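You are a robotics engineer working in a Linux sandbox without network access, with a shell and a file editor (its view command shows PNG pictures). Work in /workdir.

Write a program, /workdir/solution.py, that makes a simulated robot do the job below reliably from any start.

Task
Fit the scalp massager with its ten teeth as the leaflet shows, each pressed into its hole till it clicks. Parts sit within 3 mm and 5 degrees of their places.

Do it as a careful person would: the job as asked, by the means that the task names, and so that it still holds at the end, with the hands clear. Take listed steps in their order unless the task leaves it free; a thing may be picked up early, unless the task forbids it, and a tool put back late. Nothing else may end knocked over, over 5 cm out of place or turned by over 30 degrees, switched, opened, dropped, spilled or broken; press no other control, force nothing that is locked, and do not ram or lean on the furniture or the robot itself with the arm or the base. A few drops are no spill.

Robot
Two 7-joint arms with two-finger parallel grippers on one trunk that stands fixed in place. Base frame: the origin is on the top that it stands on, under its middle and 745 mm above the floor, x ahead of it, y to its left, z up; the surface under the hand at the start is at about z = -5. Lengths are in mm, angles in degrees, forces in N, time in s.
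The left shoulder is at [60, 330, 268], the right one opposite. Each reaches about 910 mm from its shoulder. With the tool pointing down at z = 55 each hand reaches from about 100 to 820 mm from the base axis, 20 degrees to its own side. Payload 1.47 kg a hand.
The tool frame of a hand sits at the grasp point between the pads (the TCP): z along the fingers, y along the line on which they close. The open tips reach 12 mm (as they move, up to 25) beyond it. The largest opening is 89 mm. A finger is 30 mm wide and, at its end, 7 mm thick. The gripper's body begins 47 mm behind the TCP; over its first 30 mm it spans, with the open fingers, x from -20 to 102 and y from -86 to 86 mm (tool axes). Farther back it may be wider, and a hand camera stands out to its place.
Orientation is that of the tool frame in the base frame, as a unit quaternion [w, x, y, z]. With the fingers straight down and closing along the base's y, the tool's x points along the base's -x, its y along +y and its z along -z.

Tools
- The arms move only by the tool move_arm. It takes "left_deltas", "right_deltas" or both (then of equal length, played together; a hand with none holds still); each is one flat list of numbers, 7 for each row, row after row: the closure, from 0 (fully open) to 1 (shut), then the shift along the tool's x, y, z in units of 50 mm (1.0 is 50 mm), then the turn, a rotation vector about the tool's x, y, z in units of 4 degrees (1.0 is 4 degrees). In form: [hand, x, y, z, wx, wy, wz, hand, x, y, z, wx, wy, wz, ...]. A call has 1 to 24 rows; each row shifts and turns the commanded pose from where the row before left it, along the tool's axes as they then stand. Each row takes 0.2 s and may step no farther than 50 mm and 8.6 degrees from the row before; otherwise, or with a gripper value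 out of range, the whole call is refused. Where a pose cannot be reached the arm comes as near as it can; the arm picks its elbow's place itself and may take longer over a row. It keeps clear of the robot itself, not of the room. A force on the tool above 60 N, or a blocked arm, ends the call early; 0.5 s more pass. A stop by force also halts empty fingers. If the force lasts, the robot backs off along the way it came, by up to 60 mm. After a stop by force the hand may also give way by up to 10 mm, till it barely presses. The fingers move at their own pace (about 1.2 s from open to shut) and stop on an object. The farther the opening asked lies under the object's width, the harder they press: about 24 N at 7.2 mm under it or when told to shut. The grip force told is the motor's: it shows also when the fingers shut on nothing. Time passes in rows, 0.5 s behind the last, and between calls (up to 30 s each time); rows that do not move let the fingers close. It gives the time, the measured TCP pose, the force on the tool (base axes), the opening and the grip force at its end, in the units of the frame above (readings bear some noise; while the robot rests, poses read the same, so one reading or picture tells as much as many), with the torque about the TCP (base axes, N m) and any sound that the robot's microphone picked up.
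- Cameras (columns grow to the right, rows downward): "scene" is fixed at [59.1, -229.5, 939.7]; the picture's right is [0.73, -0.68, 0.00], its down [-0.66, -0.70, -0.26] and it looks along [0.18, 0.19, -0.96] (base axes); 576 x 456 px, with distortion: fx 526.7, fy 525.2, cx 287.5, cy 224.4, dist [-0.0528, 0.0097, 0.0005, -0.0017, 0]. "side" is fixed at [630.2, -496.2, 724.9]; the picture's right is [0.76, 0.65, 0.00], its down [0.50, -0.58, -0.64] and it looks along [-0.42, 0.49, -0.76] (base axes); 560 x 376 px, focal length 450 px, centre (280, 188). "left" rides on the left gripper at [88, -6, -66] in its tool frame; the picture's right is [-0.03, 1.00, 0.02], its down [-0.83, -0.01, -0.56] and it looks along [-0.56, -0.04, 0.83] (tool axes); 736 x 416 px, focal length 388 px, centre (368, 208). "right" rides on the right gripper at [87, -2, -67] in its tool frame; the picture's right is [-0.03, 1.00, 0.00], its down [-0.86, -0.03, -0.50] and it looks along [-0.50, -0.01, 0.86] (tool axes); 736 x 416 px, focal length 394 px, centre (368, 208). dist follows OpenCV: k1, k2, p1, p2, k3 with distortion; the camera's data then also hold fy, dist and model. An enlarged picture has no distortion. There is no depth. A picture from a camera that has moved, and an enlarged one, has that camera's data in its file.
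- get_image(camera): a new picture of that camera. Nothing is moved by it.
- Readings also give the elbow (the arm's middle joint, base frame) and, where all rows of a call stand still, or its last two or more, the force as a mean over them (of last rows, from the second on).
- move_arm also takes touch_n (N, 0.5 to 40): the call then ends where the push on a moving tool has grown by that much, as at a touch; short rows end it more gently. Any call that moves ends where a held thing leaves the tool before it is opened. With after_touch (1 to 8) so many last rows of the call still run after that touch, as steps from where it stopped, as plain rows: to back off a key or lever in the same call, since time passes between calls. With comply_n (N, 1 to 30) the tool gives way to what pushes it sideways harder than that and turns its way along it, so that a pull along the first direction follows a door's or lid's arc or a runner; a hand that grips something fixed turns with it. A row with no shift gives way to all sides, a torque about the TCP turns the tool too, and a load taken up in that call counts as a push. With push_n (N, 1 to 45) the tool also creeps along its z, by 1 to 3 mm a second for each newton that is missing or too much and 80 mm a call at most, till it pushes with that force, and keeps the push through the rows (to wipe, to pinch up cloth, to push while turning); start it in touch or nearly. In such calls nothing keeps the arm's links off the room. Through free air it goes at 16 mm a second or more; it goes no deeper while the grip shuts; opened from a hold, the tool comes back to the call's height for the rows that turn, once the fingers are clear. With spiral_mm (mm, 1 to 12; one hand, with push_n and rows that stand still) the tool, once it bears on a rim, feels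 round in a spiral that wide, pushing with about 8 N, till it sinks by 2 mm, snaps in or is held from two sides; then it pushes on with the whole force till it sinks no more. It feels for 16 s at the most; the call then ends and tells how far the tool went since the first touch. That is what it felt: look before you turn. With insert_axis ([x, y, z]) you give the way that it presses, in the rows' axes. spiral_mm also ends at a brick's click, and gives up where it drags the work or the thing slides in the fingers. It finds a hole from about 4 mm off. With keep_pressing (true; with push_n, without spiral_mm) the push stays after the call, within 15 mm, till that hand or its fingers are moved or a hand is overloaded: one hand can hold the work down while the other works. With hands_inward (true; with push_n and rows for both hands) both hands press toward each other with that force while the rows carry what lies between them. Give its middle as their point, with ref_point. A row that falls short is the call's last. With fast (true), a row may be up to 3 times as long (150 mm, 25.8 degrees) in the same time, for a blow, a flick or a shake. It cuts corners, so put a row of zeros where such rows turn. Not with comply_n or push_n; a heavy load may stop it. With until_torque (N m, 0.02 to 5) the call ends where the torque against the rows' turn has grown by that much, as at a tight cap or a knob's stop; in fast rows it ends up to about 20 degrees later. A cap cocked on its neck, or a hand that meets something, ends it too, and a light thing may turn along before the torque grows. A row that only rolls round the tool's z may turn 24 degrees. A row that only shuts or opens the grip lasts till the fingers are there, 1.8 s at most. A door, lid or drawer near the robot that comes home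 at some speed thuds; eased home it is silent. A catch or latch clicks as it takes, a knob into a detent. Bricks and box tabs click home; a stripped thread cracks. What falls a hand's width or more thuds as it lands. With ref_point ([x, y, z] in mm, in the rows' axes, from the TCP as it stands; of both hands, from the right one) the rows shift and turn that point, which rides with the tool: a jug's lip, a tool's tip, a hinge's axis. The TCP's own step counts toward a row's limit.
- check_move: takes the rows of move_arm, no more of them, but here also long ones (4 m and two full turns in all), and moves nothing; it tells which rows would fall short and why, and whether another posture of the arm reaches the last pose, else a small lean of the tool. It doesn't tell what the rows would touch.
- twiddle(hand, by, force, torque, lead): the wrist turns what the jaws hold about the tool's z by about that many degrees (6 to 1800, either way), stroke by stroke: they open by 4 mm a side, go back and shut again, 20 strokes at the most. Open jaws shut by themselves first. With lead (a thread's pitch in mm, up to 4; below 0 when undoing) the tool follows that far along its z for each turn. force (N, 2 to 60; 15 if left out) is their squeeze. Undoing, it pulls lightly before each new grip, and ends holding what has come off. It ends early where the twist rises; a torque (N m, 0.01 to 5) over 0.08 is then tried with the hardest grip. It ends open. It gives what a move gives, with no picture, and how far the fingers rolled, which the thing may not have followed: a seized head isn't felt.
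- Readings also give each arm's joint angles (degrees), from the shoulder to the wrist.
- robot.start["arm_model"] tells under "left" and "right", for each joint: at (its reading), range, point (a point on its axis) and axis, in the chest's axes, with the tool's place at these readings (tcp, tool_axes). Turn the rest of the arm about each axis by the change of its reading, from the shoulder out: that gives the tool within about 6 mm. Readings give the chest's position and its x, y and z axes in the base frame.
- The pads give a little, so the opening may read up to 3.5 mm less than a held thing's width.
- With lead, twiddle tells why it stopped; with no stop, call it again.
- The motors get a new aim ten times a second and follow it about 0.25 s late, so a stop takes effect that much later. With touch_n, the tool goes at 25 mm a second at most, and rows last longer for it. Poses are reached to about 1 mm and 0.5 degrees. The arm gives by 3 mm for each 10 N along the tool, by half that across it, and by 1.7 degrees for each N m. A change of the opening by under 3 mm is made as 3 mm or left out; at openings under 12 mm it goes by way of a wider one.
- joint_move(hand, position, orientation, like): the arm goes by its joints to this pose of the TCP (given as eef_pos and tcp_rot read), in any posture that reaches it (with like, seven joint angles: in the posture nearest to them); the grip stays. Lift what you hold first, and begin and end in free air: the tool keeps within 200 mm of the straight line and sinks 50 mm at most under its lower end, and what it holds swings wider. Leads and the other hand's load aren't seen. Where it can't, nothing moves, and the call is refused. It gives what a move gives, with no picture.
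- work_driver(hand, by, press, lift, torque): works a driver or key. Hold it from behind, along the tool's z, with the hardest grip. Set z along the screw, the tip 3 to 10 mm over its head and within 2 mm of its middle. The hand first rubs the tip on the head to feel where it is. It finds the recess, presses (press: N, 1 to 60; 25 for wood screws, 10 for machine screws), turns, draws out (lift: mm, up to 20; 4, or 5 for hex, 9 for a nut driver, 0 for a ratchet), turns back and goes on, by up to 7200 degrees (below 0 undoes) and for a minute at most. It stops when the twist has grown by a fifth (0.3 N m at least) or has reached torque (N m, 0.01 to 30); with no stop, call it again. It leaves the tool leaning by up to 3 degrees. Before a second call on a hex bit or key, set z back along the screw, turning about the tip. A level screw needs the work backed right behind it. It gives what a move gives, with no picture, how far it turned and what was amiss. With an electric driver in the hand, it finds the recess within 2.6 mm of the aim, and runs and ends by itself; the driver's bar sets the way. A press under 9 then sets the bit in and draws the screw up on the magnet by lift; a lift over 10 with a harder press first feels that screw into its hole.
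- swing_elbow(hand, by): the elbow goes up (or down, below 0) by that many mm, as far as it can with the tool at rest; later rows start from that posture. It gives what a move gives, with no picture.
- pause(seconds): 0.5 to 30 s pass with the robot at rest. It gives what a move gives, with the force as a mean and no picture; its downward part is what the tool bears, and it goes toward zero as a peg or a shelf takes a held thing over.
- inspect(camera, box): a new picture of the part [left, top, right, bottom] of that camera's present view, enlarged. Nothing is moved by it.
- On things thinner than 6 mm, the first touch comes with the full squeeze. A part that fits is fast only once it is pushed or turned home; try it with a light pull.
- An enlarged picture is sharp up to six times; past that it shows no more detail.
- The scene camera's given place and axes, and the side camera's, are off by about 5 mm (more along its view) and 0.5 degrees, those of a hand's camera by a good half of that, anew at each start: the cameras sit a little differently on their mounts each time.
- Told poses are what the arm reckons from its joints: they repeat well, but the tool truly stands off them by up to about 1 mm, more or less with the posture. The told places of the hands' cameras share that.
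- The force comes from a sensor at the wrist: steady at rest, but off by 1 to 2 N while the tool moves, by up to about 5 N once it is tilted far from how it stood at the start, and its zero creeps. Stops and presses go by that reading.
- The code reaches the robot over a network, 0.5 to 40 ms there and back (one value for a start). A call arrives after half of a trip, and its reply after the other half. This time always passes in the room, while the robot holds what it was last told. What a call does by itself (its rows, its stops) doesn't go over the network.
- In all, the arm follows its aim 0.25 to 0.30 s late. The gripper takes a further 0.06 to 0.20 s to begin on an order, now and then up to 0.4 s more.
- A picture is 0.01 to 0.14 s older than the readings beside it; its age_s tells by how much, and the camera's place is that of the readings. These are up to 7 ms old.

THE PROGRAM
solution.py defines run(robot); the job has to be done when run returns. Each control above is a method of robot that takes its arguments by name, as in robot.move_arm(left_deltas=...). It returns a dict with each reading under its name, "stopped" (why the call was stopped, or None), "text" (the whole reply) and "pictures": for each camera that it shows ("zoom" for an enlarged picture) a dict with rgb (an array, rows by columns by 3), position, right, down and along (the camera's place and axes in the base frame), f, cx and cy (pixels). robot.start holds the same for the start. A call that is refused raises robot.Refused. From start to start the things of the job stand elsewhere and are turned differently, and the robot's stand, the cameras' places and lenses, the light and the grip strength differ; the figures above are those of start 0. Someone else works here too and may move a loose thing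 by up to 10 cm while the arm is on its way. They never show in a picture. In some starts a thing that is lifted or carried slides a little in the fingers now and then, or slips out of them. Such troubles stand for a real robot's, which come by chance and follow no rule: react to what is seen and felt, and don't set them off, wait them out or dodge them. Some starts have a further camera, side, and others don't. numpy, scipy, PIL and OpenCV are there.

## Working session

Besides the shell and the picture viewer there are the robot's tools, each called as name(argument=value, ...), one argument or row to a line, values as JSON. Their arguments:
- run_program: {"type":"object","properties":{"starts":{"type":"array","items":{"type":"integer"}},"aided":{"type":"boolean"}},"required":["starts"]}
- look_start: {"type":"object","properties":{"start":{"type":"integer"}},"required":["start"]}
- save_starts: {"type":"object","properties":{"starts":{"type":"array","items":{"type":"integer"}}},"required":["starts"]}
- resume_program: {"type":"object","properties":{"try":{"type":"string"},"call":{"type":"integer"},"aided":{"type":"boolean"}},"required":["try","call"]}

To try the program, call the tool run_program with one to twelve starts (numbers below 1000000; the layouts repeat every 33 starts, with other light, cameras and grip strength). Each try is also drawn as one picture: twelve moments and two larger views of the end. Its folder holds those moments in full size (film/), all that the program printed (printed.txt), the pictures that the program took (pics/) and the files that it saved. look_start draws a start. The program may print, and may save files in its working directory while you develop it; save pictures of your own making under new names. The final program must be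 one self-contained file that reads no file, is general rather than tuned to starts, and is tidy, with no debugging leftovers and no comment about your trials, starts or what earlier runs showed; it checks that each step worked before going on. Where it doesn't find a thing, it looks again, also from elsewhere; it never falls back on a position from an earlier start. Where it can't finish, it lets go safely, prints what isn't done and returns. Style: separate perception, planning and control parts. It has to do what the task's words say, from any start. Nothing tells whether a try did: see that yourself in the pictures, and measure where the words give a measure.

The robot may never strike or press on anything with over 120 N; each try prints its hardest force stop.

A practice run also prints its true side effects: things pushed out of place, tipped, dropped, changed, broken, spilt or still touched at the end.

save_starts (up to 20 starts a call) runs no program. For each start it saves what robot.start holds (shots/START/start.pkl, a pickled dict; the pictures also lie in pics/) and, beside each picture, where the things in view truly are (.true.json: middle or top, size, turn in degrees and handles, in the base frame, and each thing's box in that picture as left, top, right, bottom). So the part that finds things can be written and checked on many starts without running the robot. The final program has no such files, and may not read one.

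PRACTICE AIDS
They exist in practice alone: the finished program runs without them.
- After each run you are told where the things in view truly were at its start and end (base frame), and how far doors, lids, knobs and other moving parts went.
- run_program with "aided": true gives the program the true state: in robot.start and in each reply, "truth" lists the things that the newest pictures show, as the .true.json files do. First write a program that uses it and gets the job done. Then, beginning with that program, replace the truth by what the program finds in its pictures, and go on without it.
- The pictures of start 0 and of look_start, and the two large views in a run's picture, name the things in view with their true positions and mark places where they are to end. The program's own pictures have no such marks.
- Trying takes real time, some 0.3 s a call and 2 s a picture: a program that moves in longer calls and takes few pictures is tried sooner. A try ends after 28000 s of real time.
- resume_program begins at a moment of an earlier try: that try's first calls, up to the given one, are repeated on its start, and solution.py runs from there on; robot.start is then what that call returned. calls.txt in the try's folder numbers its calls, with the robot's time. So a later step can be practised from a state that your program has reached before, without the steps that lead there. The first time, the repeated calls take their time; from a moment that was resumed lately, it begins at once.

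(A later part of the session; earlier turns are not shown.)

```bash
cd /workdir; cat src/00_head.py src/50_plan.py
```

```text
"""Fit the ten teeth of the scalp massager, in the leaflet's order.

The file has three parts: perception (models fitted to the pictures), planning
(grasps, viewpoints and routes that are in reach and clear of things) and
control (the moves, and the job with its checks). Units: mm, degrees, N.
"""

import itertools
import math
from contextlib import suppress
from dataclasses import dataclass, field, replace
from functools import partial

import cv2
import numpy as np
from scipy import ndimage
from scipy.spatial.distance import cdist
from scipy.spatial.transform import Rotation

UP = np.array([0.0, 0.0, 1.0])

# Colour directions in which a thing differs from what lies around it.
DARKER = np.array([-1.0, -1.0, -1.0])
REDDER = np.array([1.0, -0.5, -0.5])
ANY_COLOUR = np.zeros(3)
# Brightness and two hue differences, weighted as they count toward an edge.
EDGE_COLOURS = np.array([[1 / 3, 1 / 3, 1 / 3], [1.2, -1.2, 0], [0.6, 0.6, -1.2]]).T
FAINT_EDGE = 0.012


# ======================================================================
# Planning
#
# A pose is a row (x, y, z, yaw, lean x, lean y): the TCP, the turn about the
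# vertical and the lean as a rotation vector. All zero angles mean fingers down
# and the camera toward the robot. Costs are infinite for what cannot be done.
# ======================================================================

FINGERS_DOWN = np.diag([-1.0, 1.0, -1.0])
WRIST_LENGTH = 247.0
REGRASP_COST = 4.0
DRAG_DISTANCE = 32.0
ELBOW_ROOM = 110.0      # a standing tooth nearer than this may hinder taking a lying one
CAMERA_PLACE = np.array([88.0, 0.0, -70.0])
ROOM_LEFT, ROOM_RIGHT, ROOM_BEHIND = 800.0, 565.0, 350.0    # the arms keep this near to the mat


def pose_axes(poses):
    poses = np.asarray(poses, float)
    return rotation(poses[..., 4:] @ LEVEL) @ rotation(poses[..., 3:4] * UP) @ FINGERS_DOWN


def frame_of(pose):
    return Frame(pose[:3], pose_axes(pose))


def pose_of(frame):
    lean = turn_between(-UP, frame.axis)
    return np.r_[frame.origin, bearing(-rotation(-lean) @ frame.axes[:, 0]), lean[:2]]


def raised(poses, height):
    return poses + np.multiply.outer(height, np.eye(6)[2])


def poses_at(point, tool_point, yaws, lean):
    """Poses that put a point of the tool on a point; the lean turns with the yaw."""
    yaws = np.atleast_1d(yaws).astype(float)
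    leans = (rotation(yaws[:, None] * UP) @ np.asarray(lean, float)[..., None])[:, :2, 0]
    poses = np.c_[np.zeros((len(yaws), 3)), yaws, leans]
    poses[:, :3] = point - (pose_axes(poses) @ np.asarray(tool_point, float)[..., None])[..., 0]
    return poses


def tilted(tilt):
    """Lean about the line on which the fingers close; above 0 lifts the camera."""
    return np.multiply.outer(tilt, [0.0, 1.0, 0.0])


def upright_poses(held, tip, yaws):
    """Poses that stand the held tooth with the tip of its peg on a point."""
    return poses_at(tip, held.frame.origin, yaws, turn_between(FINGERS_DOWN @ held.frame.axis, UP))


def excess(value, free, limit):
    """Cost that is 0 up to the free value and 1 at the limit."""
    return np.maximum((value - free) / (limit - free), 0) ** 2


class Arm:
    """Kinematics of one arm."""

    def __init__(self, hand, model, chest):
        self.side = 1 if hand == "left" else -1
        self.reference = np.array(model["at"], float)
        self.points = np.array(model["point"], float) + chest
        self.axes = unit(model["axis"])
        self.tool = Frame(np.add(model["tcp"], chest), np.array(model["tool_axes"], float).T)
        self.shoulder = self.points[0]

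    def forward(self, joints):
        turn = np.tile(np.eye(3), (len(joints), 1, 1))
        shift = np.zeros((len(joints), 3))
        points, axes = [], []
        for point, axis, angle in zip(self.points, self.axes, (joints - self.reference).T):
            points.append(turn @ point + shift)
            axes.append(turn @ axis)
            turn = turn @ rotation(angle[:, None] * axis)
            shift = points[-1] - turn @ point
        points.append(turn @ self.tool.origin + shift)
        return np.stack(points, 1), np.stack(axes, 1), turn @ self.tool.axes

    def azimuth(self, poses):
        return bearing(poses[..., :3] - WRIST_LENGTH * pose_axes(poses)[..., 2] - self.shoulder)

    def unwound(self, pose, last_joint):
        """The pose with its yaw counted on as far as the last joint is turned."""
        yaw = self.azimuth(pose) + self.side * (last_joint + 180)
        return np.r_[pose[:3], yaw + wrap(pose[3] - yaw), pose[4:]]

    def step_toward(self, joints, origins, goal, willing, damping):
        """Joint steps that take the tool toward goals, and how far off it is before them."""
        points, axes, turn = self.forward(joints)
        twist = Rotation.from_matrix(goal @ np.swapaxes(turn, 1, 2)).as_rotvec()
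        error = np.c_[(origins - points[:, 7]) / 300, twist]
        slope = np.concatenate([np.cross(axes, points[:, 7:] - points[:, :7]) / 300, axes], -1)
        pull = slope * np.array(willing)[:, None]
        step = pull @ np.linalg.solve(np.swapaxes(slope, 1, 2) @ pull + damping * np.eye(6), error[..., None])
        return np.degrees(step[..., 0]), np.linalg.norm(error, axis=1)

    def solve(self, poses):
        """Joint angles with the elbow up for the poses, and whether they reach them."""
        goal, azimuth = pose_axes(poses), self.azimuth(poses)
        joints = np.tile([0.0, -10, 0, 120, 0, 70, 0], (len(poses), 1))
        joints[:, 0] = -self.side * azimuth
        joints[:, 6] = self.side * (poses[:, 3] - azimuth) - 180
        for _ in range(22):
            step, error = self.step_toward(joints, poses[:, :3], goal, [1, 1, 0.02, 1, 1, 1, 1], 1e-3)
            joints += step * (20 / np.maximum(np.abs(step).max(1, keepdims=True), 20))
        joints[:, 6] = wrap(joints[:, 6])
        return joints, error < 0.01

    def track(self, joints, path):
        """The postures that the arm takes by itself along a path: it moves its joints least."""
        postures = [joints[None]]
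        for pose, goal in zip(path[1:], pose_axes(path[1:])):
            postures.append(postures[-1] + self.step_toward(postures[-1], pose[:3], goal, [1] * 7, 1e-4)[0])
        return np.vstack(postures)

    def poses(self, joints):
        points, _, axes = self.forward(joints)
        return np.array([pose_of(Frame(origin, turn)) for origin, turn in zip(points[:, 7], axes)])

    def skeleton(self, joints):
        """Points along the arm: first the shoulder's housing, last the TCP."""
        points = self.forward(joints)[0]
        housing = self.shoulder + 70 * heading(-self.side * joints[:, 0] - 90)
        chain = [housing, points[:, 0], points[:, 3], points[:, 5], points[:, 6], points[:, 7]]
        return np.concatenate([np.linspace(a, b, 4, endpoint=False, axis=1)
                               for a, b in zip(chain, chain[1:])] + [points[:, 7:]], 1)

    def balls(self, joints, opening):
        """The arm as spheres (x, y, z, radius) in each posture; the last four are the hand."""
        links = self.skeleton(joints)
        camera = links[:, -1:] + (self.forward(joints)[2] @ CAMERA_PLACE)[:, None]
        centres = np.concatenate([links[:, :18], elbow_housing(links), links[:, 18:], camera], 1)
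        radii = [55] * 4 + [65] * 12 + [50, 55, 60] + [45 + opening / 2] * 2 + [15 + opening / 2, 40]
        return np.dstack([centres, np.tile(radii, (len(joints), 1))])


def elbow_housing(links):
    return links[:, 8:9] + links[:, 0:1] - links[:, 4:5]


def ball_gaps(balls, others):
    """Free space from each sphere to the nearest one of the others."""
    flat, others = balls.reshape(-1, 4), others.reshape(-1, 4)
    gaps = (cdist(flat[:, :3], others[:, :3]) - others[:, 3]).min(1) - flat[:, 3]
    return gaps.reshape(balls.shape[:-1])


def hands_gap(arm, other):
    """Least free space between either arm's hand and the other arm (spheres)."""
    return min(ball_gaps(arm[:, -4:], other).min(), ball_gaps(other[:, -4:], arm).min())


def intrusion(arm, sweep):
    """Cost of an arm's postures for standing near where the other arm moves (spheres)."""
    gaps = ball_gaps(arm, sweep)
    return 4 * (excess(gaps[:, 7:].min(1), 230, 20) + excess(gaps[:, 0], 100, 20))


@dataclass
class Option:
    """A pose for a hand, what it costs, and the opening it needs (None: as it is)."""
    cost: float
    hand: str
    pose: np.ndarray
    opening: float = None


@dataclass
class Pick(Option):
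    """A way to take a tooth; upright tells that it can then be stood in a hole."""
    tooth: Tooth = None
    pinch: np.ndarray = None
    upright: bool = True

    @property
    def held(self):
        """The tooth in the tool frame, where the pinch is given too."""
        return Tooth(self.tooth.kind, frame_of(self.pose).relative(self.tooth.frame))


@dataclass
class Nudge(Option):
    """A way to shift a lying tooth with the shut finger tips.

    They touch down at the pose, rise by the lift and then make the stroke.
    """
    tooth: Tooth = None
    lift: float = 0.0
    stroke: np.ndarray = None
    follows: float = 1.0    # the share of the stroke that the tooth travels


@dataclass
class Drag(Pick):
    """A way to draw a rack aside by one of its teeth."""
    stroke: np.ndarray = None


def resemblance(options, model):
    """From 1 for options that are the same as the model to 0 for quite different ones."""
    poses = np.array([option.pose for option in options])
    shift = np.linalg.norm(poses[:, :3] - model.pose[:3], axis=1)
    turn = np.degrees(Rotation.from_matrix(pose_axes(poses) @ pose_axes(model.pose).T).magnitude())
    same_hand = np.array([option.hand == model.hand for option in options])
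    return same_hand * np.exp(-(shift / 60) ** 2) * (0.2 + 0.8 * np.exp(-(turn / 25) ** 2))


class Planner:
    """Chooses poses and routes from the scene and the arms' kinematics."""

    YAWS = np.arange(0.0, 360.0, 15.0)
    MAST = np.array([(0, 0, z, 52) for z in (10, 50)] + [(x, 0, 130, 35) for x in (-70, -20, 30)]
                    + [(-0.1 * z, 0, z, 30) for z in range(170, 700, 40)], float)
    # The robot itself keeps these spheres of a hand off those of an arm's column.
    HAND_GUARDS = np.array([(0, 0, 7, 28), (0, 33, -52, 29), (0, -33, -52, 29), (-22, 0, -100, 45),
                            (0, 0, -170, 50), (84, 0, -79, 28)], float)
    COLUMN_GUARDS = [(-6, 0, 21, 49), (16, 0, 68, 60), (8, 0, 137, 56), (0, 0, 200, 55)]

    def __init__(self, arms, scene):
        self.arms, self.scene = arms, scene
        feet = [arm.shoulder * [1, 1, 0] for arm in arms.values()]
        self.plates = [(Frame(foot), ((-66, -66, -15), (66, 66, 0))) for foot in feet]
        column = [(0, 0, -10, 67), (-70, 0, 55, 35)] + [(0, 0, z, 52) for z in range(30, 300, 30)]
        self.body = np.vstack([self.MAST] + [np.add(column, [*foot, 0]) for foot in feet])
        self.guards = np.vstack([np.add(self.COLUMN_GUARDS, [*foot, 0]) for foot in feet])

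    # ---- what is in the way

    def obstacles(self):
        """(frame, box, margin) of everything with flat sides."""
        boxes = [(frame, box, 0.0) for frame, box in self.scene.blocks() + self.plates]
        return boxes + ([(self.scene.leaflet, LEAFLET_BOX, 6.0)] if self.scene.leaflet else [])

    def distance(self, points):
        """From points to the table and the obstacles with flat sides."""
        distance = points[..., 2] - self.scene.table
        for frame, box, margin in self.obstacles():
            distance = np.minimum(distance, box_distance(frame.into(points), box) * frame.scale - margin)
        return distance

    def balls(self, without=None):
        return np.vstack([self.body] + [tooth.balls() for tooth in self.scene.teeth(without)])

    def clearance(self, poses, opening, held=None, without=None):
        """Least free space round the hand; its bulky parts count as less clear."""
        if len(poses) > 400:
            return np.concatenate([self.clearance(part, opening, held, without)
                                   for part in np.array_split(poses, len(poses) // 300 + 1)])
        axes, origins, balls = pose_axes(poses), poses[:, None, :3], self.balls(without)
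        centres = (balls[:, :3] - origins) @ axes
        guards = np.dstack([(self.guards[:, :3] - origins) @ axes, np.tile(self.guards[:, 3], (len(poses), 1))])
        boxes, clear = hand_boxes(opening), 5 * ball_gaps(guards, self.HAND_GUARDS).min(1)
        for group, spacing, margin, share in ((boxes[:4], 6, 0, 1.0), (boxes[4:], 25, 3, 0.6)):
            points = np.vstack([box_edges(box, spacing) for box in group])
            gap = self.distance(points @ np.swapaxes(axes, 1, 2) + origins).min(1)
            for box in group:
                gap = np.minimum(gap, (box_distance(centres, box) - balls[:, 3]).min(1))
            clear = np.minimum(clear, share * (gap - margin))
        for *centre, radius in held.balls()[::2] if held else ():
            gap = np.minimum(self.distance(axes @ centre + poses[:, :3]),
                             (np.linalg.norm(centres - centre, axis=-1) - balls[:, 3]).min(1))
            clear = np.minimum(clear, gap - radius)
        return clear

    def skirting(self, poses):
        """The poses, shifted outward where they would bring the fingers too near a column."""
        poses, (*tip, radius) = np.array(poses), self.HAND_GUARDS[0]
        for *centre, size in self.guards[1::len(self.COLUMN_GUARDS)]:
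            away = poses[..., :3] + pose_axes(poses) @ tip - centre
            needed = np.sqrt(np.maximum((size + radius + 5) ** 2 - away[..., 2:] ** 2, 0))
            lacking = needed - np.linalg.norm(away[..., :2], axis=-1, keepdims=True)
            poses[..., :2] += np.clip(lacking, 0, 30) * unit(away[..., :2])
        return poses

    def overhang(self, hand, links):
        """How far an arm stands out of the space round the work; walls may lie beyond."""
        work = self.scene.work
        x, y, _ = np.moveaxis(work.into(np.concatenate([elbow_housing(links), links[:, 8:]], 1)), -1, 0)
        right = max(ROOM_RIGHT, work.into(self.arms[hand].shoulder)[0] + 30)
        out = np.max([-x - ROOM_LEFT, x + 0.08 * np.abs(y) - right, y + 0.08 * np.abs(x) - ROOM_BEHIND], 0)
        return np.maximum(out[:, :-1].max(1), out[:, -1] + 50)

    def posture_holds(self, hand, joints, path):
        """For how many poses of a path the arm stays near enough to its planned posture."""
        arm = self.arms[hand]
        postures = arm.track(joints, path)
        links = arm.skeleton(postures)
        stray = np.linalg.norm(links - arm.skeleton(arm.solve(path)[0]), axis=-1)
        cramped = ((self.overhang(hand, links) > 0) | (self.distance(links[:, 8:13]).min(1) < 70)
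                   | (postures[:, 3] > 172) | (np.abs(postures[:, 6]) > 166))
        strayed = np.maximum(stray[:, 8], 2.2 * stray[:, 0]) > np.where(cramped, 20, 115)
        return int(np.argmax(np.append(strayed, True)))

    def passable(self, hand, postures):
< truncated lines 329-469 >
...alty + abs(tilt) / 20 + abs(offset) / 25
                    costs = self.with_posture(hand, np.vstack(grips), crowding + extra)
                    picks += [Pick(cost, hand, pose, PICK_OPENING, teeth[i // len(self.YAWS)], pinch)
                              for i, (cost, pose) in enumerate(zip(costs, np.vstack(grips)))
                              if np.isfinite(cost)]
            if picks and min(pick.cost for pick in picks) < 1.5 + abs(tilts[0]) / 20:
                break
        return picks

    def lying_grips(self, points, yaws, tilts, opening, inset=None):
        """Poses, and their pinches, that grip lying teeth with a finger's corner on the ground.

        The pinch lies inset from the finger's lower side; by default, midway
        along the line on which the pads meet the tooth.
        """
        lift = TOOTH_RADIUS * self.scene.scale - 0.2
        angle = np.radians(np.maximum(np.abs(tilts), 0.01))
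        if inset is None:
            inset = np.minimum(lift / (2 * np.sin(angle)), FINGER_HALF_WIDTH)
        pinches = np.stack([np.copysign(FINGER_HALF_WIDTH - inset, -tilts), 0 * angle,
                            tip_reach(opening) - (lift - inset * np.sin(angle)) / np.cos(angle)], -1)
        return poses_at(points, pinches, yaws, tilted(tilts)), pinches

    def lying_families(self, tooth):
        """(upright, opening, penalties, poses, pinches) of the grips on a lying tooth."""
        along = bearing(tooth.frame.axis)
        for opening, narrow in ((PICK_OPENING, 0.0), (17.0, 0.7)):
            tilt, depth = grid((50, 55, 60, 65), (7.5, 9.5))
            yield (True, opening, narrow + np.abs(tilt - 60) / 15 + (9.5 - depth) / 6,
                   *self.lying_grips(tooth.below_top(depth[:, None]), along + 0 * tilt, tilt, opening))
            turn, skew, tilt, share = grid((0, 180), (0, -7, 7), np.arange(-30, 61, 10),
                                           (0.2, 0.4, 0.55, 0.7))
            yield (False, opening, narrow + np.abs(tilt) / 50 + np.abs(skew) / 14 + 3 * np.abs(share - 0.4),
                   *self.lying_grips(tooth.below_top(share[:, None] * tooth.length),
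                                     along + turn + skew, tilt, opening))
        styles = np.array([(0.01, 15.7, 0.0), (0.01, 10, 0.2), (0.01, 7, 0.5), (10, 5.5, 0.9),
                           (20, 4.7, 1.3), (30, 4.3, 1.7), (40, 4.0, 2.1)])
        turn, side, style = grid((-90, 90), (-1, 1), range(len(styles)))
        tilt, inset, penalty = styles[style.astype(int)].T
        opening = tooth.length + 10
        yield (False, opening, 0.8 + penalty,
               *self.lying_grips(tooth.middle, along + turn, side * tilt, opening, inset))

    def leaning_families(self, tooth):
        """The same for a tooth that is propped up on something."""
        for opening, narrow in ((PICK_OPENING, 0.0), (17.0, 0.9)):
            turn, tilt, depth, offset, bite = grid(
                (0, 180), np.arange(-40, 61, 10), np.linspace(7.5, tooth.length - 14, 5), (0, -9, 9), (4, 7))
            pinches = np.c_[offset, 0 * offset, tip_reach(opening) - bite]
            poses = poses_at(tooth.below_top(depth[:, None]), pinches, bearing(tooth.frame.axis) + turn, tilted(tilt))
            cost = narrow + np.abs(tilt) / 60 + np.abs(offset) / 25 + (7 - bite) / 6
            cost[self.clearance(poses, opening, without=tooth) < 0.5] = np.inf
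            endwise = -pose_axes(poses)[..., 2] @ tooth.frame.axis
            for upright, chosen in ((True, (endwise > 0.76) & (depth < 8)), (False, np.abs(endwise) < 0.6)):
                yield upright, opening, cost[chosen], poses[chosen], pinches[chosen]

    def lying_picks(self, tooth, placing, without=None):
        """Ways to take a lying or leaning tooth: to stand it in a hole, or just to move it."""
        picks = []
        families = self.lying_families if tooth.flat else self.leaning_families
        for upright, opening, cost, poses, pinches in families(tooth):
            cost = cost + self.approach_cost(raised(poses, 3), opening, without or tooth)
            family = [Pick(cost[i], None, poses[i], opening, tooth, pinches[i], upright)
                      for i in np.flatnonzero(np.isfinite(cost))]
            sequels = [placing(pick.held) if upright else dict.fromkeys(self.arms, REGRASP_COST)
                       for pick in family]
            for hand in self.arms if family else ():
                strains = self.descent_cost(hand, poses[np.isfinite(cost)])
                picks += [replace(pick, hand=hand, cost=pick.cost + strain + sequel[hand])
                          for pick, strain, sequel in zip(family, strains, sequels)]
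        return [pick for pick in picks if np.isfinite(pick.cost)]

    def descent_cost(self, hand, poses):
        costs = self.posture_cost(hand, np.vstack([poses, raised(poses, 40)]))
        return costs.reshape(2, -1).max(0)

    def leeway(self, tooth, way):
        """How far a lying tooth can go that way before it comes up against something."""
        steps = np.arange(0, 91, 2.0)
        balls, others = tooth.balls(), self.balls(tooth)
        centres = balls[:, :3] + np.multiply.outer(steps, way)[:, None]
        gaps = [np.linalg.norm(centres - other[:3], axis=-1) - other[3] for other in others]
        gaps += [box_distance(frame.into(centres), box) * frame.scale - margin
                 for frame, box, margin in self.obstacles()]
        gaps = (np.array(gaps) - balls[:, 3]).min(2)
        blocked = np.any((gaps < 1.5) & (gaps < gaps[:, :1] - 0.3), 0)
        return steps[np.argmax(blocked) - 1] if blocked.any() else steps[-1]

    def prospect(self, tooth, way, distances):
        """(cost, distance) of the best place that way for taking a lying tooth."""
        places = [(np.inf, 0.0)]
        for distance in np.unique(np.minimum(distances, self.leeway(tooth, way))):
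            if distance >= distances[0] / 2:
                there = Tooth(tooth.kind, Frame(distance * way).carry(tooth.frame))
                picks = self.lying_picks(there, self.any_sequel, tooth)
                places += [(pick.cost + distance / 25, distance) for pick in picks]
                places += [(4 * REGRASP_COST - distance / 25, distance)]
        return min(places)

    def nudges(self, tooth):
        """Ways to roll or shove a tooth that lies hemmed in toward where it can be taken."""
        along, nudges = bearing(tooth.frame.axis), []
        for way in heading(along + np.array([-90, 90])):
            nudges += self.rolls(tooth, way, *self.prospect(tooth, way, (8, 16, 30, 50, 80)))
        for ahead, veer in itertools.product((along, along + 180), (0, -20, 20)):
            way = heading(ahead + veer)
            cost, distance = self.prospect(tooth, way, (20, 40, 65))
            nudges += self.shoves(tooth, ahead, distance * way, cost + abs(veer) / 40)
        return nudges

    def rolls(self, tooth, way, prospect, distance):
        """Strokes with the finger tips' long edge across the tooth, which rolls half as far."""
        turn, skew, lean, length = grid((0, 180), (0, -25, 25), np.arange(-40, 41, 10),
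                                        np.unique(np.minimum((4, 6, 8, 11, 15, 20), distance)))
        trailing = length / np.cos(np.radians(skew)) + 2.5
        edge = np.c_[np.where(turn == 0, 1, -1) * (FINGER_HALF_WIDTH - trailing),
                     -FINGER_THICKNESS * np.sign(lean), np.full(len(lean), tip_reach(0))]
        crown = tooth.below_top(0.4 * tooth.length) + TOOTH_RADIUS * self.scene.scale * UP
        poses = poses_at(crown, edge, bearing(way) + turn + skew, np.outer(lean, [1, 0, 0]))
        cost = prospect + 0.5 + (min(distance, 20) - length) / 6 + np.abs(lean) / 60 + np.abs(skew) / 40
        return self.strokes(Nudge(0, None, None, 0, tooth, lift=-1.2, follows=0.5),
                            poses, np.outer(2 * length, way), cost)

    def shoves(self, tooth, ahead, stroke, prospect):
        """Strokes with a side of the finger tips against the tooth's rear end."""
        turn, offset, forward, sideways = grid((0, 90, 180, 270), (0, -0.6, 0.6), (0, 15, 30),
                                               (0, -15, 15, -30, 30))
        front, left = heading(-turn), heading(90 - turn)
        edge = (front + offset[:, None] * left) * [-FINGER_HALF_WIDTH, FINGER_THICKNESS, 0] + tip_reach(0) * UP
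        behind = tooth.middle - (tooth.length / 2 + 3 + forward[:, None] / 6) * heading(ahead)
        behind[:, 2] = self.scene.ground(tooth.middle)
        poses = poses_at(behind, edge, ahead + turn, forward[:, None] * left + sideways[:, None] * front)
        tips = np.vstack([corners(box) for box in hand_boxes(0)[:2]])
        rise = behind[:, 2] - poses[:, 2] - (pose_axes(poses)[:, 2] @ tips.T).min(1)
        cost = prospect + 1 + np.abs(offset) + (forward + np.abs(sideways)) / 50
        return self.strokes(Nudge(0, None, None, 0, tooth, lift=1.2), raised(poses, rise),
                            np.tile(stroke, (len(poses), 1)), np.where(rise < 2.5, cost, np.inf))

    def strokes(self, model, poses, strokes, cost):
        """Those of the nudges that are clear of things and in reach."""
        starts = raised(poses, 3.0 * (model.lift > 0))
        ends = starts + np.c_[strokes, np.zeros_like(strokes)]
        cost = cost + self.approach_cost(starts, 0, model.tooth, 1.2)
        for stage in np.linspace(ends, starts, 5)[:-1]:
            cost[self.clearance(stage, 0, without=model.tooth) < 1.5] = np.inf
        nudges = []
        for hand in self.arms:
            totals = np.max([self.with_posture(hand, stage, cost) for stage in (raised(starts, 40), starts, ends)], 0)
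            nudges += [replace(model, cost=totals[i], hand=hand, pose=poses[i], stroke=strokes[i])
                       for i in np.flatnonzero(np.isfinite(totals))]
        return nudges

    def drags(self, tooth):
        """Ways to draw a rack a little aside so that a tooth beside it can be taken."""
        drags, scene = [], self.scene
        for rack in (rack for rack in scene.racks if np.linalg.norm(rack.frame.origin - tooth.middle) < 120):
            rest = replace(scene, racks=[other for other in scene.racks if other is not rack], table=-np.inf)
            surroundings = Planner(self.arms, rest)
            for slot in rack.filled:
                stroke = DRAG_DISTANCE * unit(rack.mouth(slot) - rack.frame.origin)
                moved = replace(rack, frame=Frame(stroke).carry(rack.frame))
                rim = moved.frame.out(box_edges(rack.boxes[1], 6))
                if min(surroundings.distance(rim).min(),
                       ball_gaps(np.c_[rim, np.zeros(len(rim))], surroundings.balls()).min()) < 3:
                    continue
                after = Planner(self.arms, replace(scene, racks=rest.racks + [moved]))
                room = ball_gaps(tooth.balls(), np.c_[rim, np.zeros(len(rim))]).min()
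                prospect = min([3 * REGRASP_COST] + [pick.cost for pick in after.lying_picks(tooth, self.any_sequel)])
                for pick in self.standing_picks([rack.seated(slot)], self.any_sequel) if room > 15 else ():
                    drags.append(Drag(**{**vars(pick), "cost": pick.cost + prospect + 3 - room / 10}, stroke=stroke))
        return drags

    def clearings(self, tooth):
        """Ways to take away the racked tooth that stands nearest to a lying one."""
        standing = [(np.linalg.norm(other.middle - tooth.middle), other)
                    for rack in self.scene.racks for other in rack.teeth()]
        for distance, other in sorted(standing, key=lambda entry: entry[0]):
            picks = self.standing_picks([other], self.any_sequel) if distance < ELBOW_ROOM else []
            if picks:
                least = min(pick.cost for pick in picks)
                return [replace(pick, cost=pick.cost - least + 3 * REGRASP_COST) for pick in picks]
        return []

    def any_sequel(self, _held):
        return dict.fromkeys(self.arms, 2.5)

    def resting_places(self, hand, joints, held, lean, opening, holder, hole):
        """Poses that lay the held tooth on bare table, where a slanted grip can take it."""
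        work, radius = self.scene.massager.frame, TOOTH_RADIUS * self.scene.scale
        spots = work.out(np.column_stack(grid(
            np.arange(-140, 141, 35), (-190, -155, -120, -90, 90, 120, 155), [0])))
        spots[:, 2] = self.scene.table + radius
        balls = self.balls()
        room = (np.linalg.norm(spots[:, None, :2] - balls[:, :2], axis=-1) - balls[:, 3]).min(1)
        for frame, box, margin in self.obstacles():
            room = np.minimum(room, box_distance(frame.into(spots), box) * frame.scale - margin)
        keep = ((room > held.length / 2 + 4) & (spots[:, 0] > self.arms[hand].shoulder[0])
                & (cdist(spots[:, :2], self.guards[:, :2]).min(1) > 120))
        index, yaws = grid(np.flatnonzero(keep), self.YAWS)
        spots, room = spots[index.astype(int)], room[index.astype(int)]
        if len(spots) == 0:
            return []
        poses = poses_at(spots, held.middle, yaws, lean)
        tops = pose_axes(poses) @ held.frame.axis
        poses = raised(poses, (held.length / 2 - radius) * np.abs(tops[:, 2]))
        cost = self.approach_cost(raised(poses, 4), opening) + excess(room, 55, 20)
        tops = heading(bearing(tops))
        again, _ = self.lying_grips(spots + tops * (held.length / 2 - 7.5), bearing(tops),
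                                    np.full(len(spots), 60.0), PICK_OPENING)
        lying = self.scene.lying(held.kind, spots[0], bearing(tops[0])).frame
        placing = self.insertion_cost(Tooth(held.kind, frame_of(again[0]).relative(lying)), holder, hole)
        crowding = self.approach_cost(raised(again, 4), PICK_OPENING)
        cost += np.min([self.with_posture(taker, again, crowding + min(placing[taker], 6))
                        for taker in self.arms], 0)
        return self.options(hand, joints, poses, cost)

    def presses(self, hand, joints, tooth):
        """Poses with the shut finger tips on a tooth's top."""
        yaws, tilt = grid(self.YAWS, (0, -7, 7))
        poses = poses_at(tooth.below_top(0), tip_reach(0) * UP, yaws, tilted(tilt))
        return self.options(hand, joints, poses, self.approach_cost(poses, 0, tooth) + np.abs(tilt) / 4, 0)


def line_of_poses(start, end, spacing, turn, least=1):
    change = end - start
    steps = max(np.linalg.norm(change[:3]) / spacing, np.linalg.norm(change[3:]) / turn, least)
    return np.linspace(start, end, int(math.ceil(steps)) + 1)


def arc(centre, start, end, bulge, count):
    """Level points that swing round a centre from start to end, bulging by that much."""
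    a, b = start[:2] - centre[:2], end[:2] - centre[:2]
    share = np.linspace(0, 1, count)
    radius = np.linalg.norm(a) * (1 - share) + np.linalg.norm(b) * share + bulge * np.sin(np.pi * share)
    return centre[:2] + radius[:, None] * heading(bearing(a) + share * (bearing(b) - bearing(a)))[:, :2]
```

```bash
cd /workdir; sed -n 298,442p src/50_plan.py
```

```text
    def passable(self, hand, postures):
        """Whether the arm can go through these postures, clear of the room and its joints' ends."""
        links = self.arms[hand].skeleton(postures)
        bend, twist, overhang = postures[:, 3], np.abs(postures[:, 6]), self.overhang(hand, links)
        return (bend.max() <= max(176, bend[0], bend[-1]) + 1
                and twist.max() <= max(165, twist[0], twist[-1]) + 1
                and np.all(np.abs(np.diff(postures, axis=0))[:, [0, 6]] < [22, 60])
                and overhang.max() <= max(0, overhang[0], overhang[-1]) + 10
                and self.distance(links[:, 8:17]).min() > 55)

    def posture_cost(self, hand, poses):
        """How near the arm comes to its joints' ends, the robot's body and the room."""
        arm = self.arms[hand]
        joints, reached = arm.solve(poses)
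        strain = np.array([
            excess(np.abs(joints[:, 0]), 110, 165), excess(np.abs(joints[:, 1]), 70, 110),
            excess(joints[:, 3], 155, 177), excess(joints[:, 3], 135, 25),
            excess(np.abs(joints[:, 4]), 60, 150), excess(joints[:, 5], 130, 170),
            excess(joints[:, 5], 25, 2), excess(np.abs(joints[:, 6]), 128, 174)])
        skeleton = arm.skeleton(joints)
        links = skeleton[:, 8:17]
        other = np.linalg.norm(links - next(a for a in self.arms.values() if a is not arm).shoulder, axis=-1)
        mast = np.linalg.norm(links[:, :, None] - self.MAST[:, :3], axis=-1) - self.MAST[:, 3]
        crowding = np.array([excess(self.distance(links).min(1), 110, 62),
                             excess(self.overhang(hand, skeleton), -110, 0),
                             excess(mast.min((1, 2)), 120, 65),
                             excess(other.min(1), 380, 150), excess(other.min(1), 190, 162)])
        costs = np.vstack([strain, crowding])
        return np.where(reached & (costs.max(0) <= 1), 1.5 * costs.sum(0), np.inf)

    def approach_cost(self, poses, opening, without=None, least=1.0):
        """Cost of the crowding that the hand meets on its way straight down to poses."""
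        clear = np.where(np.abs(self.skirting(poses) - poses).max(1) < 1, np.inf, 0)
        for height in (0, 8, 20, 45):
            open_ = clear >= least
            if open_.any():
                clear[open_] = np.minimum(clear[open_], self.clearance(
                    self.skirting(raised(poses[open_], height)), opening, without=without))
        return np.where(clear >= least, 2 * excess(clear, 5, 0) + 0.3 * excess(clear, 20, 0), np.inf)

    def with_posture(self, hand, poses, cost):
        cost = np.array(cost, float)
        possible = np.isfinite(cost)
        if possible.any():
            cost[possible] += self.posture_cost(hand, poses[possible])
        return cost

    def options(self, hand, joints, poses, cost, opening=None):
        """The poses that can be reached, with the cost of the posture and the wrist's turn."""
        cost = self.with_posture(hand, poses, cost)
        poses, cost = poses[np.isfinite(cost)], cost[np.isfinite(cost)]
        if len(poses):
            cost += np.abs(self.arms[hand].solve(poses)[0] - joints)[:, [0, 6]].sum(1) / 400
        return [Option(c, hand, pose, opening) for c, pose in zip(cost, poses)]

    # ---- looking and making way

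    def viewpoints(self, hand, joints, mount, point, distance, slant, held=None, unlike=()):
        """Poses that show a point at about that distance and slant from the vertical."""
        yaw, tilt, row, reach = grid(self.YAWS, (-15, 0, 15, 30), (-0.25, -0.05), (1.0, 1.25))
        sight = unit(np.c_[0 * row, row, 1 + 0 * row]) @ mount.axes.T
        poses = poses_at(point, mount.origin + sight * (distance * reach)[:, None], yaw, tilted(tilt))
        back = -(pose_axes(poses) @ sight[..., None])[..., 0]
        cost = ((np.degrees(np.arccos(back[:, 2])) - slant) / 14) ** 2 + 3 * (reach - 1) - row
        for view in unlike:
            cost += 4 * excess(np.linalg.norm(back - unit(view.camera.origin - point), axis=1), 0.65, 0)
        line = point + back[:, None] * np.linspace(40, distance, 8)[:, None]
        gap = np.linalg.norm(line[:, :, None] - self.body[:, :3], axis=-1) - self.body[:, 3]
        cost += excess(gap.min((1, 2)), 70, 0)
        cost[self.clearance(poses, FULL_OPENING, held) < 15] = np.inf
        return self.options(hand, joints, poses, cost)

    def parking(self, hand, joints, sweep):
        """Poses high beside the work, away from where the other arm moves."""
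        arm = self.arms[hand]
        azimuth, radius, wrist, height = grid(arm.side * np.arange(-60, 121, 10), (260, 320, 380, 430),
                                              (-120, -60, 0, 60, 120), (240, 350))
        points = arm.shoulder * [1, 1, 0] + heading(azimuth) * radius[:, None] + np.outer(height, UP)
        poses = poses_at(points, np.zeros(3), azimuth + arm.side * (wrist + 180), np.zeros(3))
        cost = intrusion(arm.balls(arm.solve(poses)[0], FULL_OPENING), sweep)
        cost[self.clearance(poses, FULL_OPENING) < 15] = np.inf
        return self.options(hand, joints, poses, cost)

    def routes(self, hand, start, joints, goal, opening, held):
        """Clear paths (arrays of poses): up, across and down, the shortest first.

        The way across is straight, or bends more or less round the arm's own column.
        """
        arm = self.arms[hand]
        start = arm.unwound(start, joints[6])
        goal = arm.unwound(self.skirting(goal), arm.solve(goal[None])[0][0, 6])
        ends = np.minimum(self.clearance(np.array([start, goal]), opening, held) - 1.5, 6)
        lowest = min(start[2], goal[2])
        ways = sorted(itertools.product((0, 30, 60, 100, 150, 220, 300), (0, 1, 70, -70, 150)),
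                      key=lambda way: way[0] + 1.5 * abs(way[1]))
        for rise, bulge in ways if ends[1] > 0 else ():
            first, last = (raised(end, max(lowest + rise - end[2], 0)) for end in (start, goal))
            across = line_of_poses(first, last, 8, 3, 2 + abs(bulge) // 4)
            if bulge:
                across[:, :2] = arc(arm.shoulder, first, last, bulge, len(across))
            legs = [self.skirting(leg) for leg in (
                line_of_poses(start, first, 10, 3), across, line_of_poses(last, goal, 10, 3))]
            if all(self.clearance(leg, opening, held).min() >= least
                   for leg, least in zip(legs, (ends[0], 16 if held else 11, ends[1]))):
                postures, reached = arm.solve(np.vstack([across[:-1:3], across[-1]]))
                postures[::-1, 6] = np.unwrap(postures[::-1, 6], period=360)
                if reached[1:-1].all() and self.passable(hand, postures):
                    yield np.vstack([start] + [leg[1:] for leg in legs])

    # ---- taking and placing

    def insertions(self, held, holder, hole):
        """Poses with the held tooth in a hole, as deep as it goes freely, and their cost."""
        poses = upright_poses(held, holder.mouth(hole) - FREE_DEPTH * self.scene.scale * UP,
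                              self.YAWS + holder.frame.yaw)
        return poses, self.approach_cost(poses, RELEASE_OPENING, least=0.6)

    def insertion_cost(self, held, holder, hole):
        """The cost of the best insertion for each hand."""
        poses, cost = self.insertions(held, holder, hole)
        return {hand: self.with_posture(hand, poses, cost).min() for hand in self.arms}

    def standing_picks(self, teeth, placing):
        """Ways to take one of the standing teeth, which are all of one kind.

        placing(held) gives the cost of what follows, for each hand.
        """
        picks, tip = [], tip_reach(2 * TOOTH_RADIUS)
        for tilts in ((0,), (-12, 12), (-24, 24), (-35, 35)):
            for tilt, (depth, penalty), offset in itertools.product(
                    tilts, ((14, 0.0), (9.5, 0.8)), (0, -5, 5)):
                pinch = np.array([offset, 0, tip - 3])
                grips = [poses_at(tooth.below_top(depth - 3), pinch, self.YAWS, tilted(tilt))
                         for tooth in teeth]
                held = Tooth(teeth[0].kind, frame_of(grips[0][0]).relative(teeth[0].frame))
                sequel = placing(held)
                if np.isinf(min(sequel.values())):
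                    continue
                crowding = np.concatenate([self.approach_cost(poses, PICK_OPENING, tooth, 2.0)
                                           for poses, tooth in zip(grips, teeth)])
                for hand in self.arms:
                    extra = sequel[hand] + penalty + abs(tilt) / 20 + abs(offset) / 25
                    costs = self.with_posture(hand, np.vstack(grips), crowding + extra)
                    picks += [Pick(cost, hand, pose, PICK_OPENING, teeth[i // len(self.YAWS)], pinch)
                              for i, (cost, pose) in enumerate(zip(costs, np.vstack(grips)))
```

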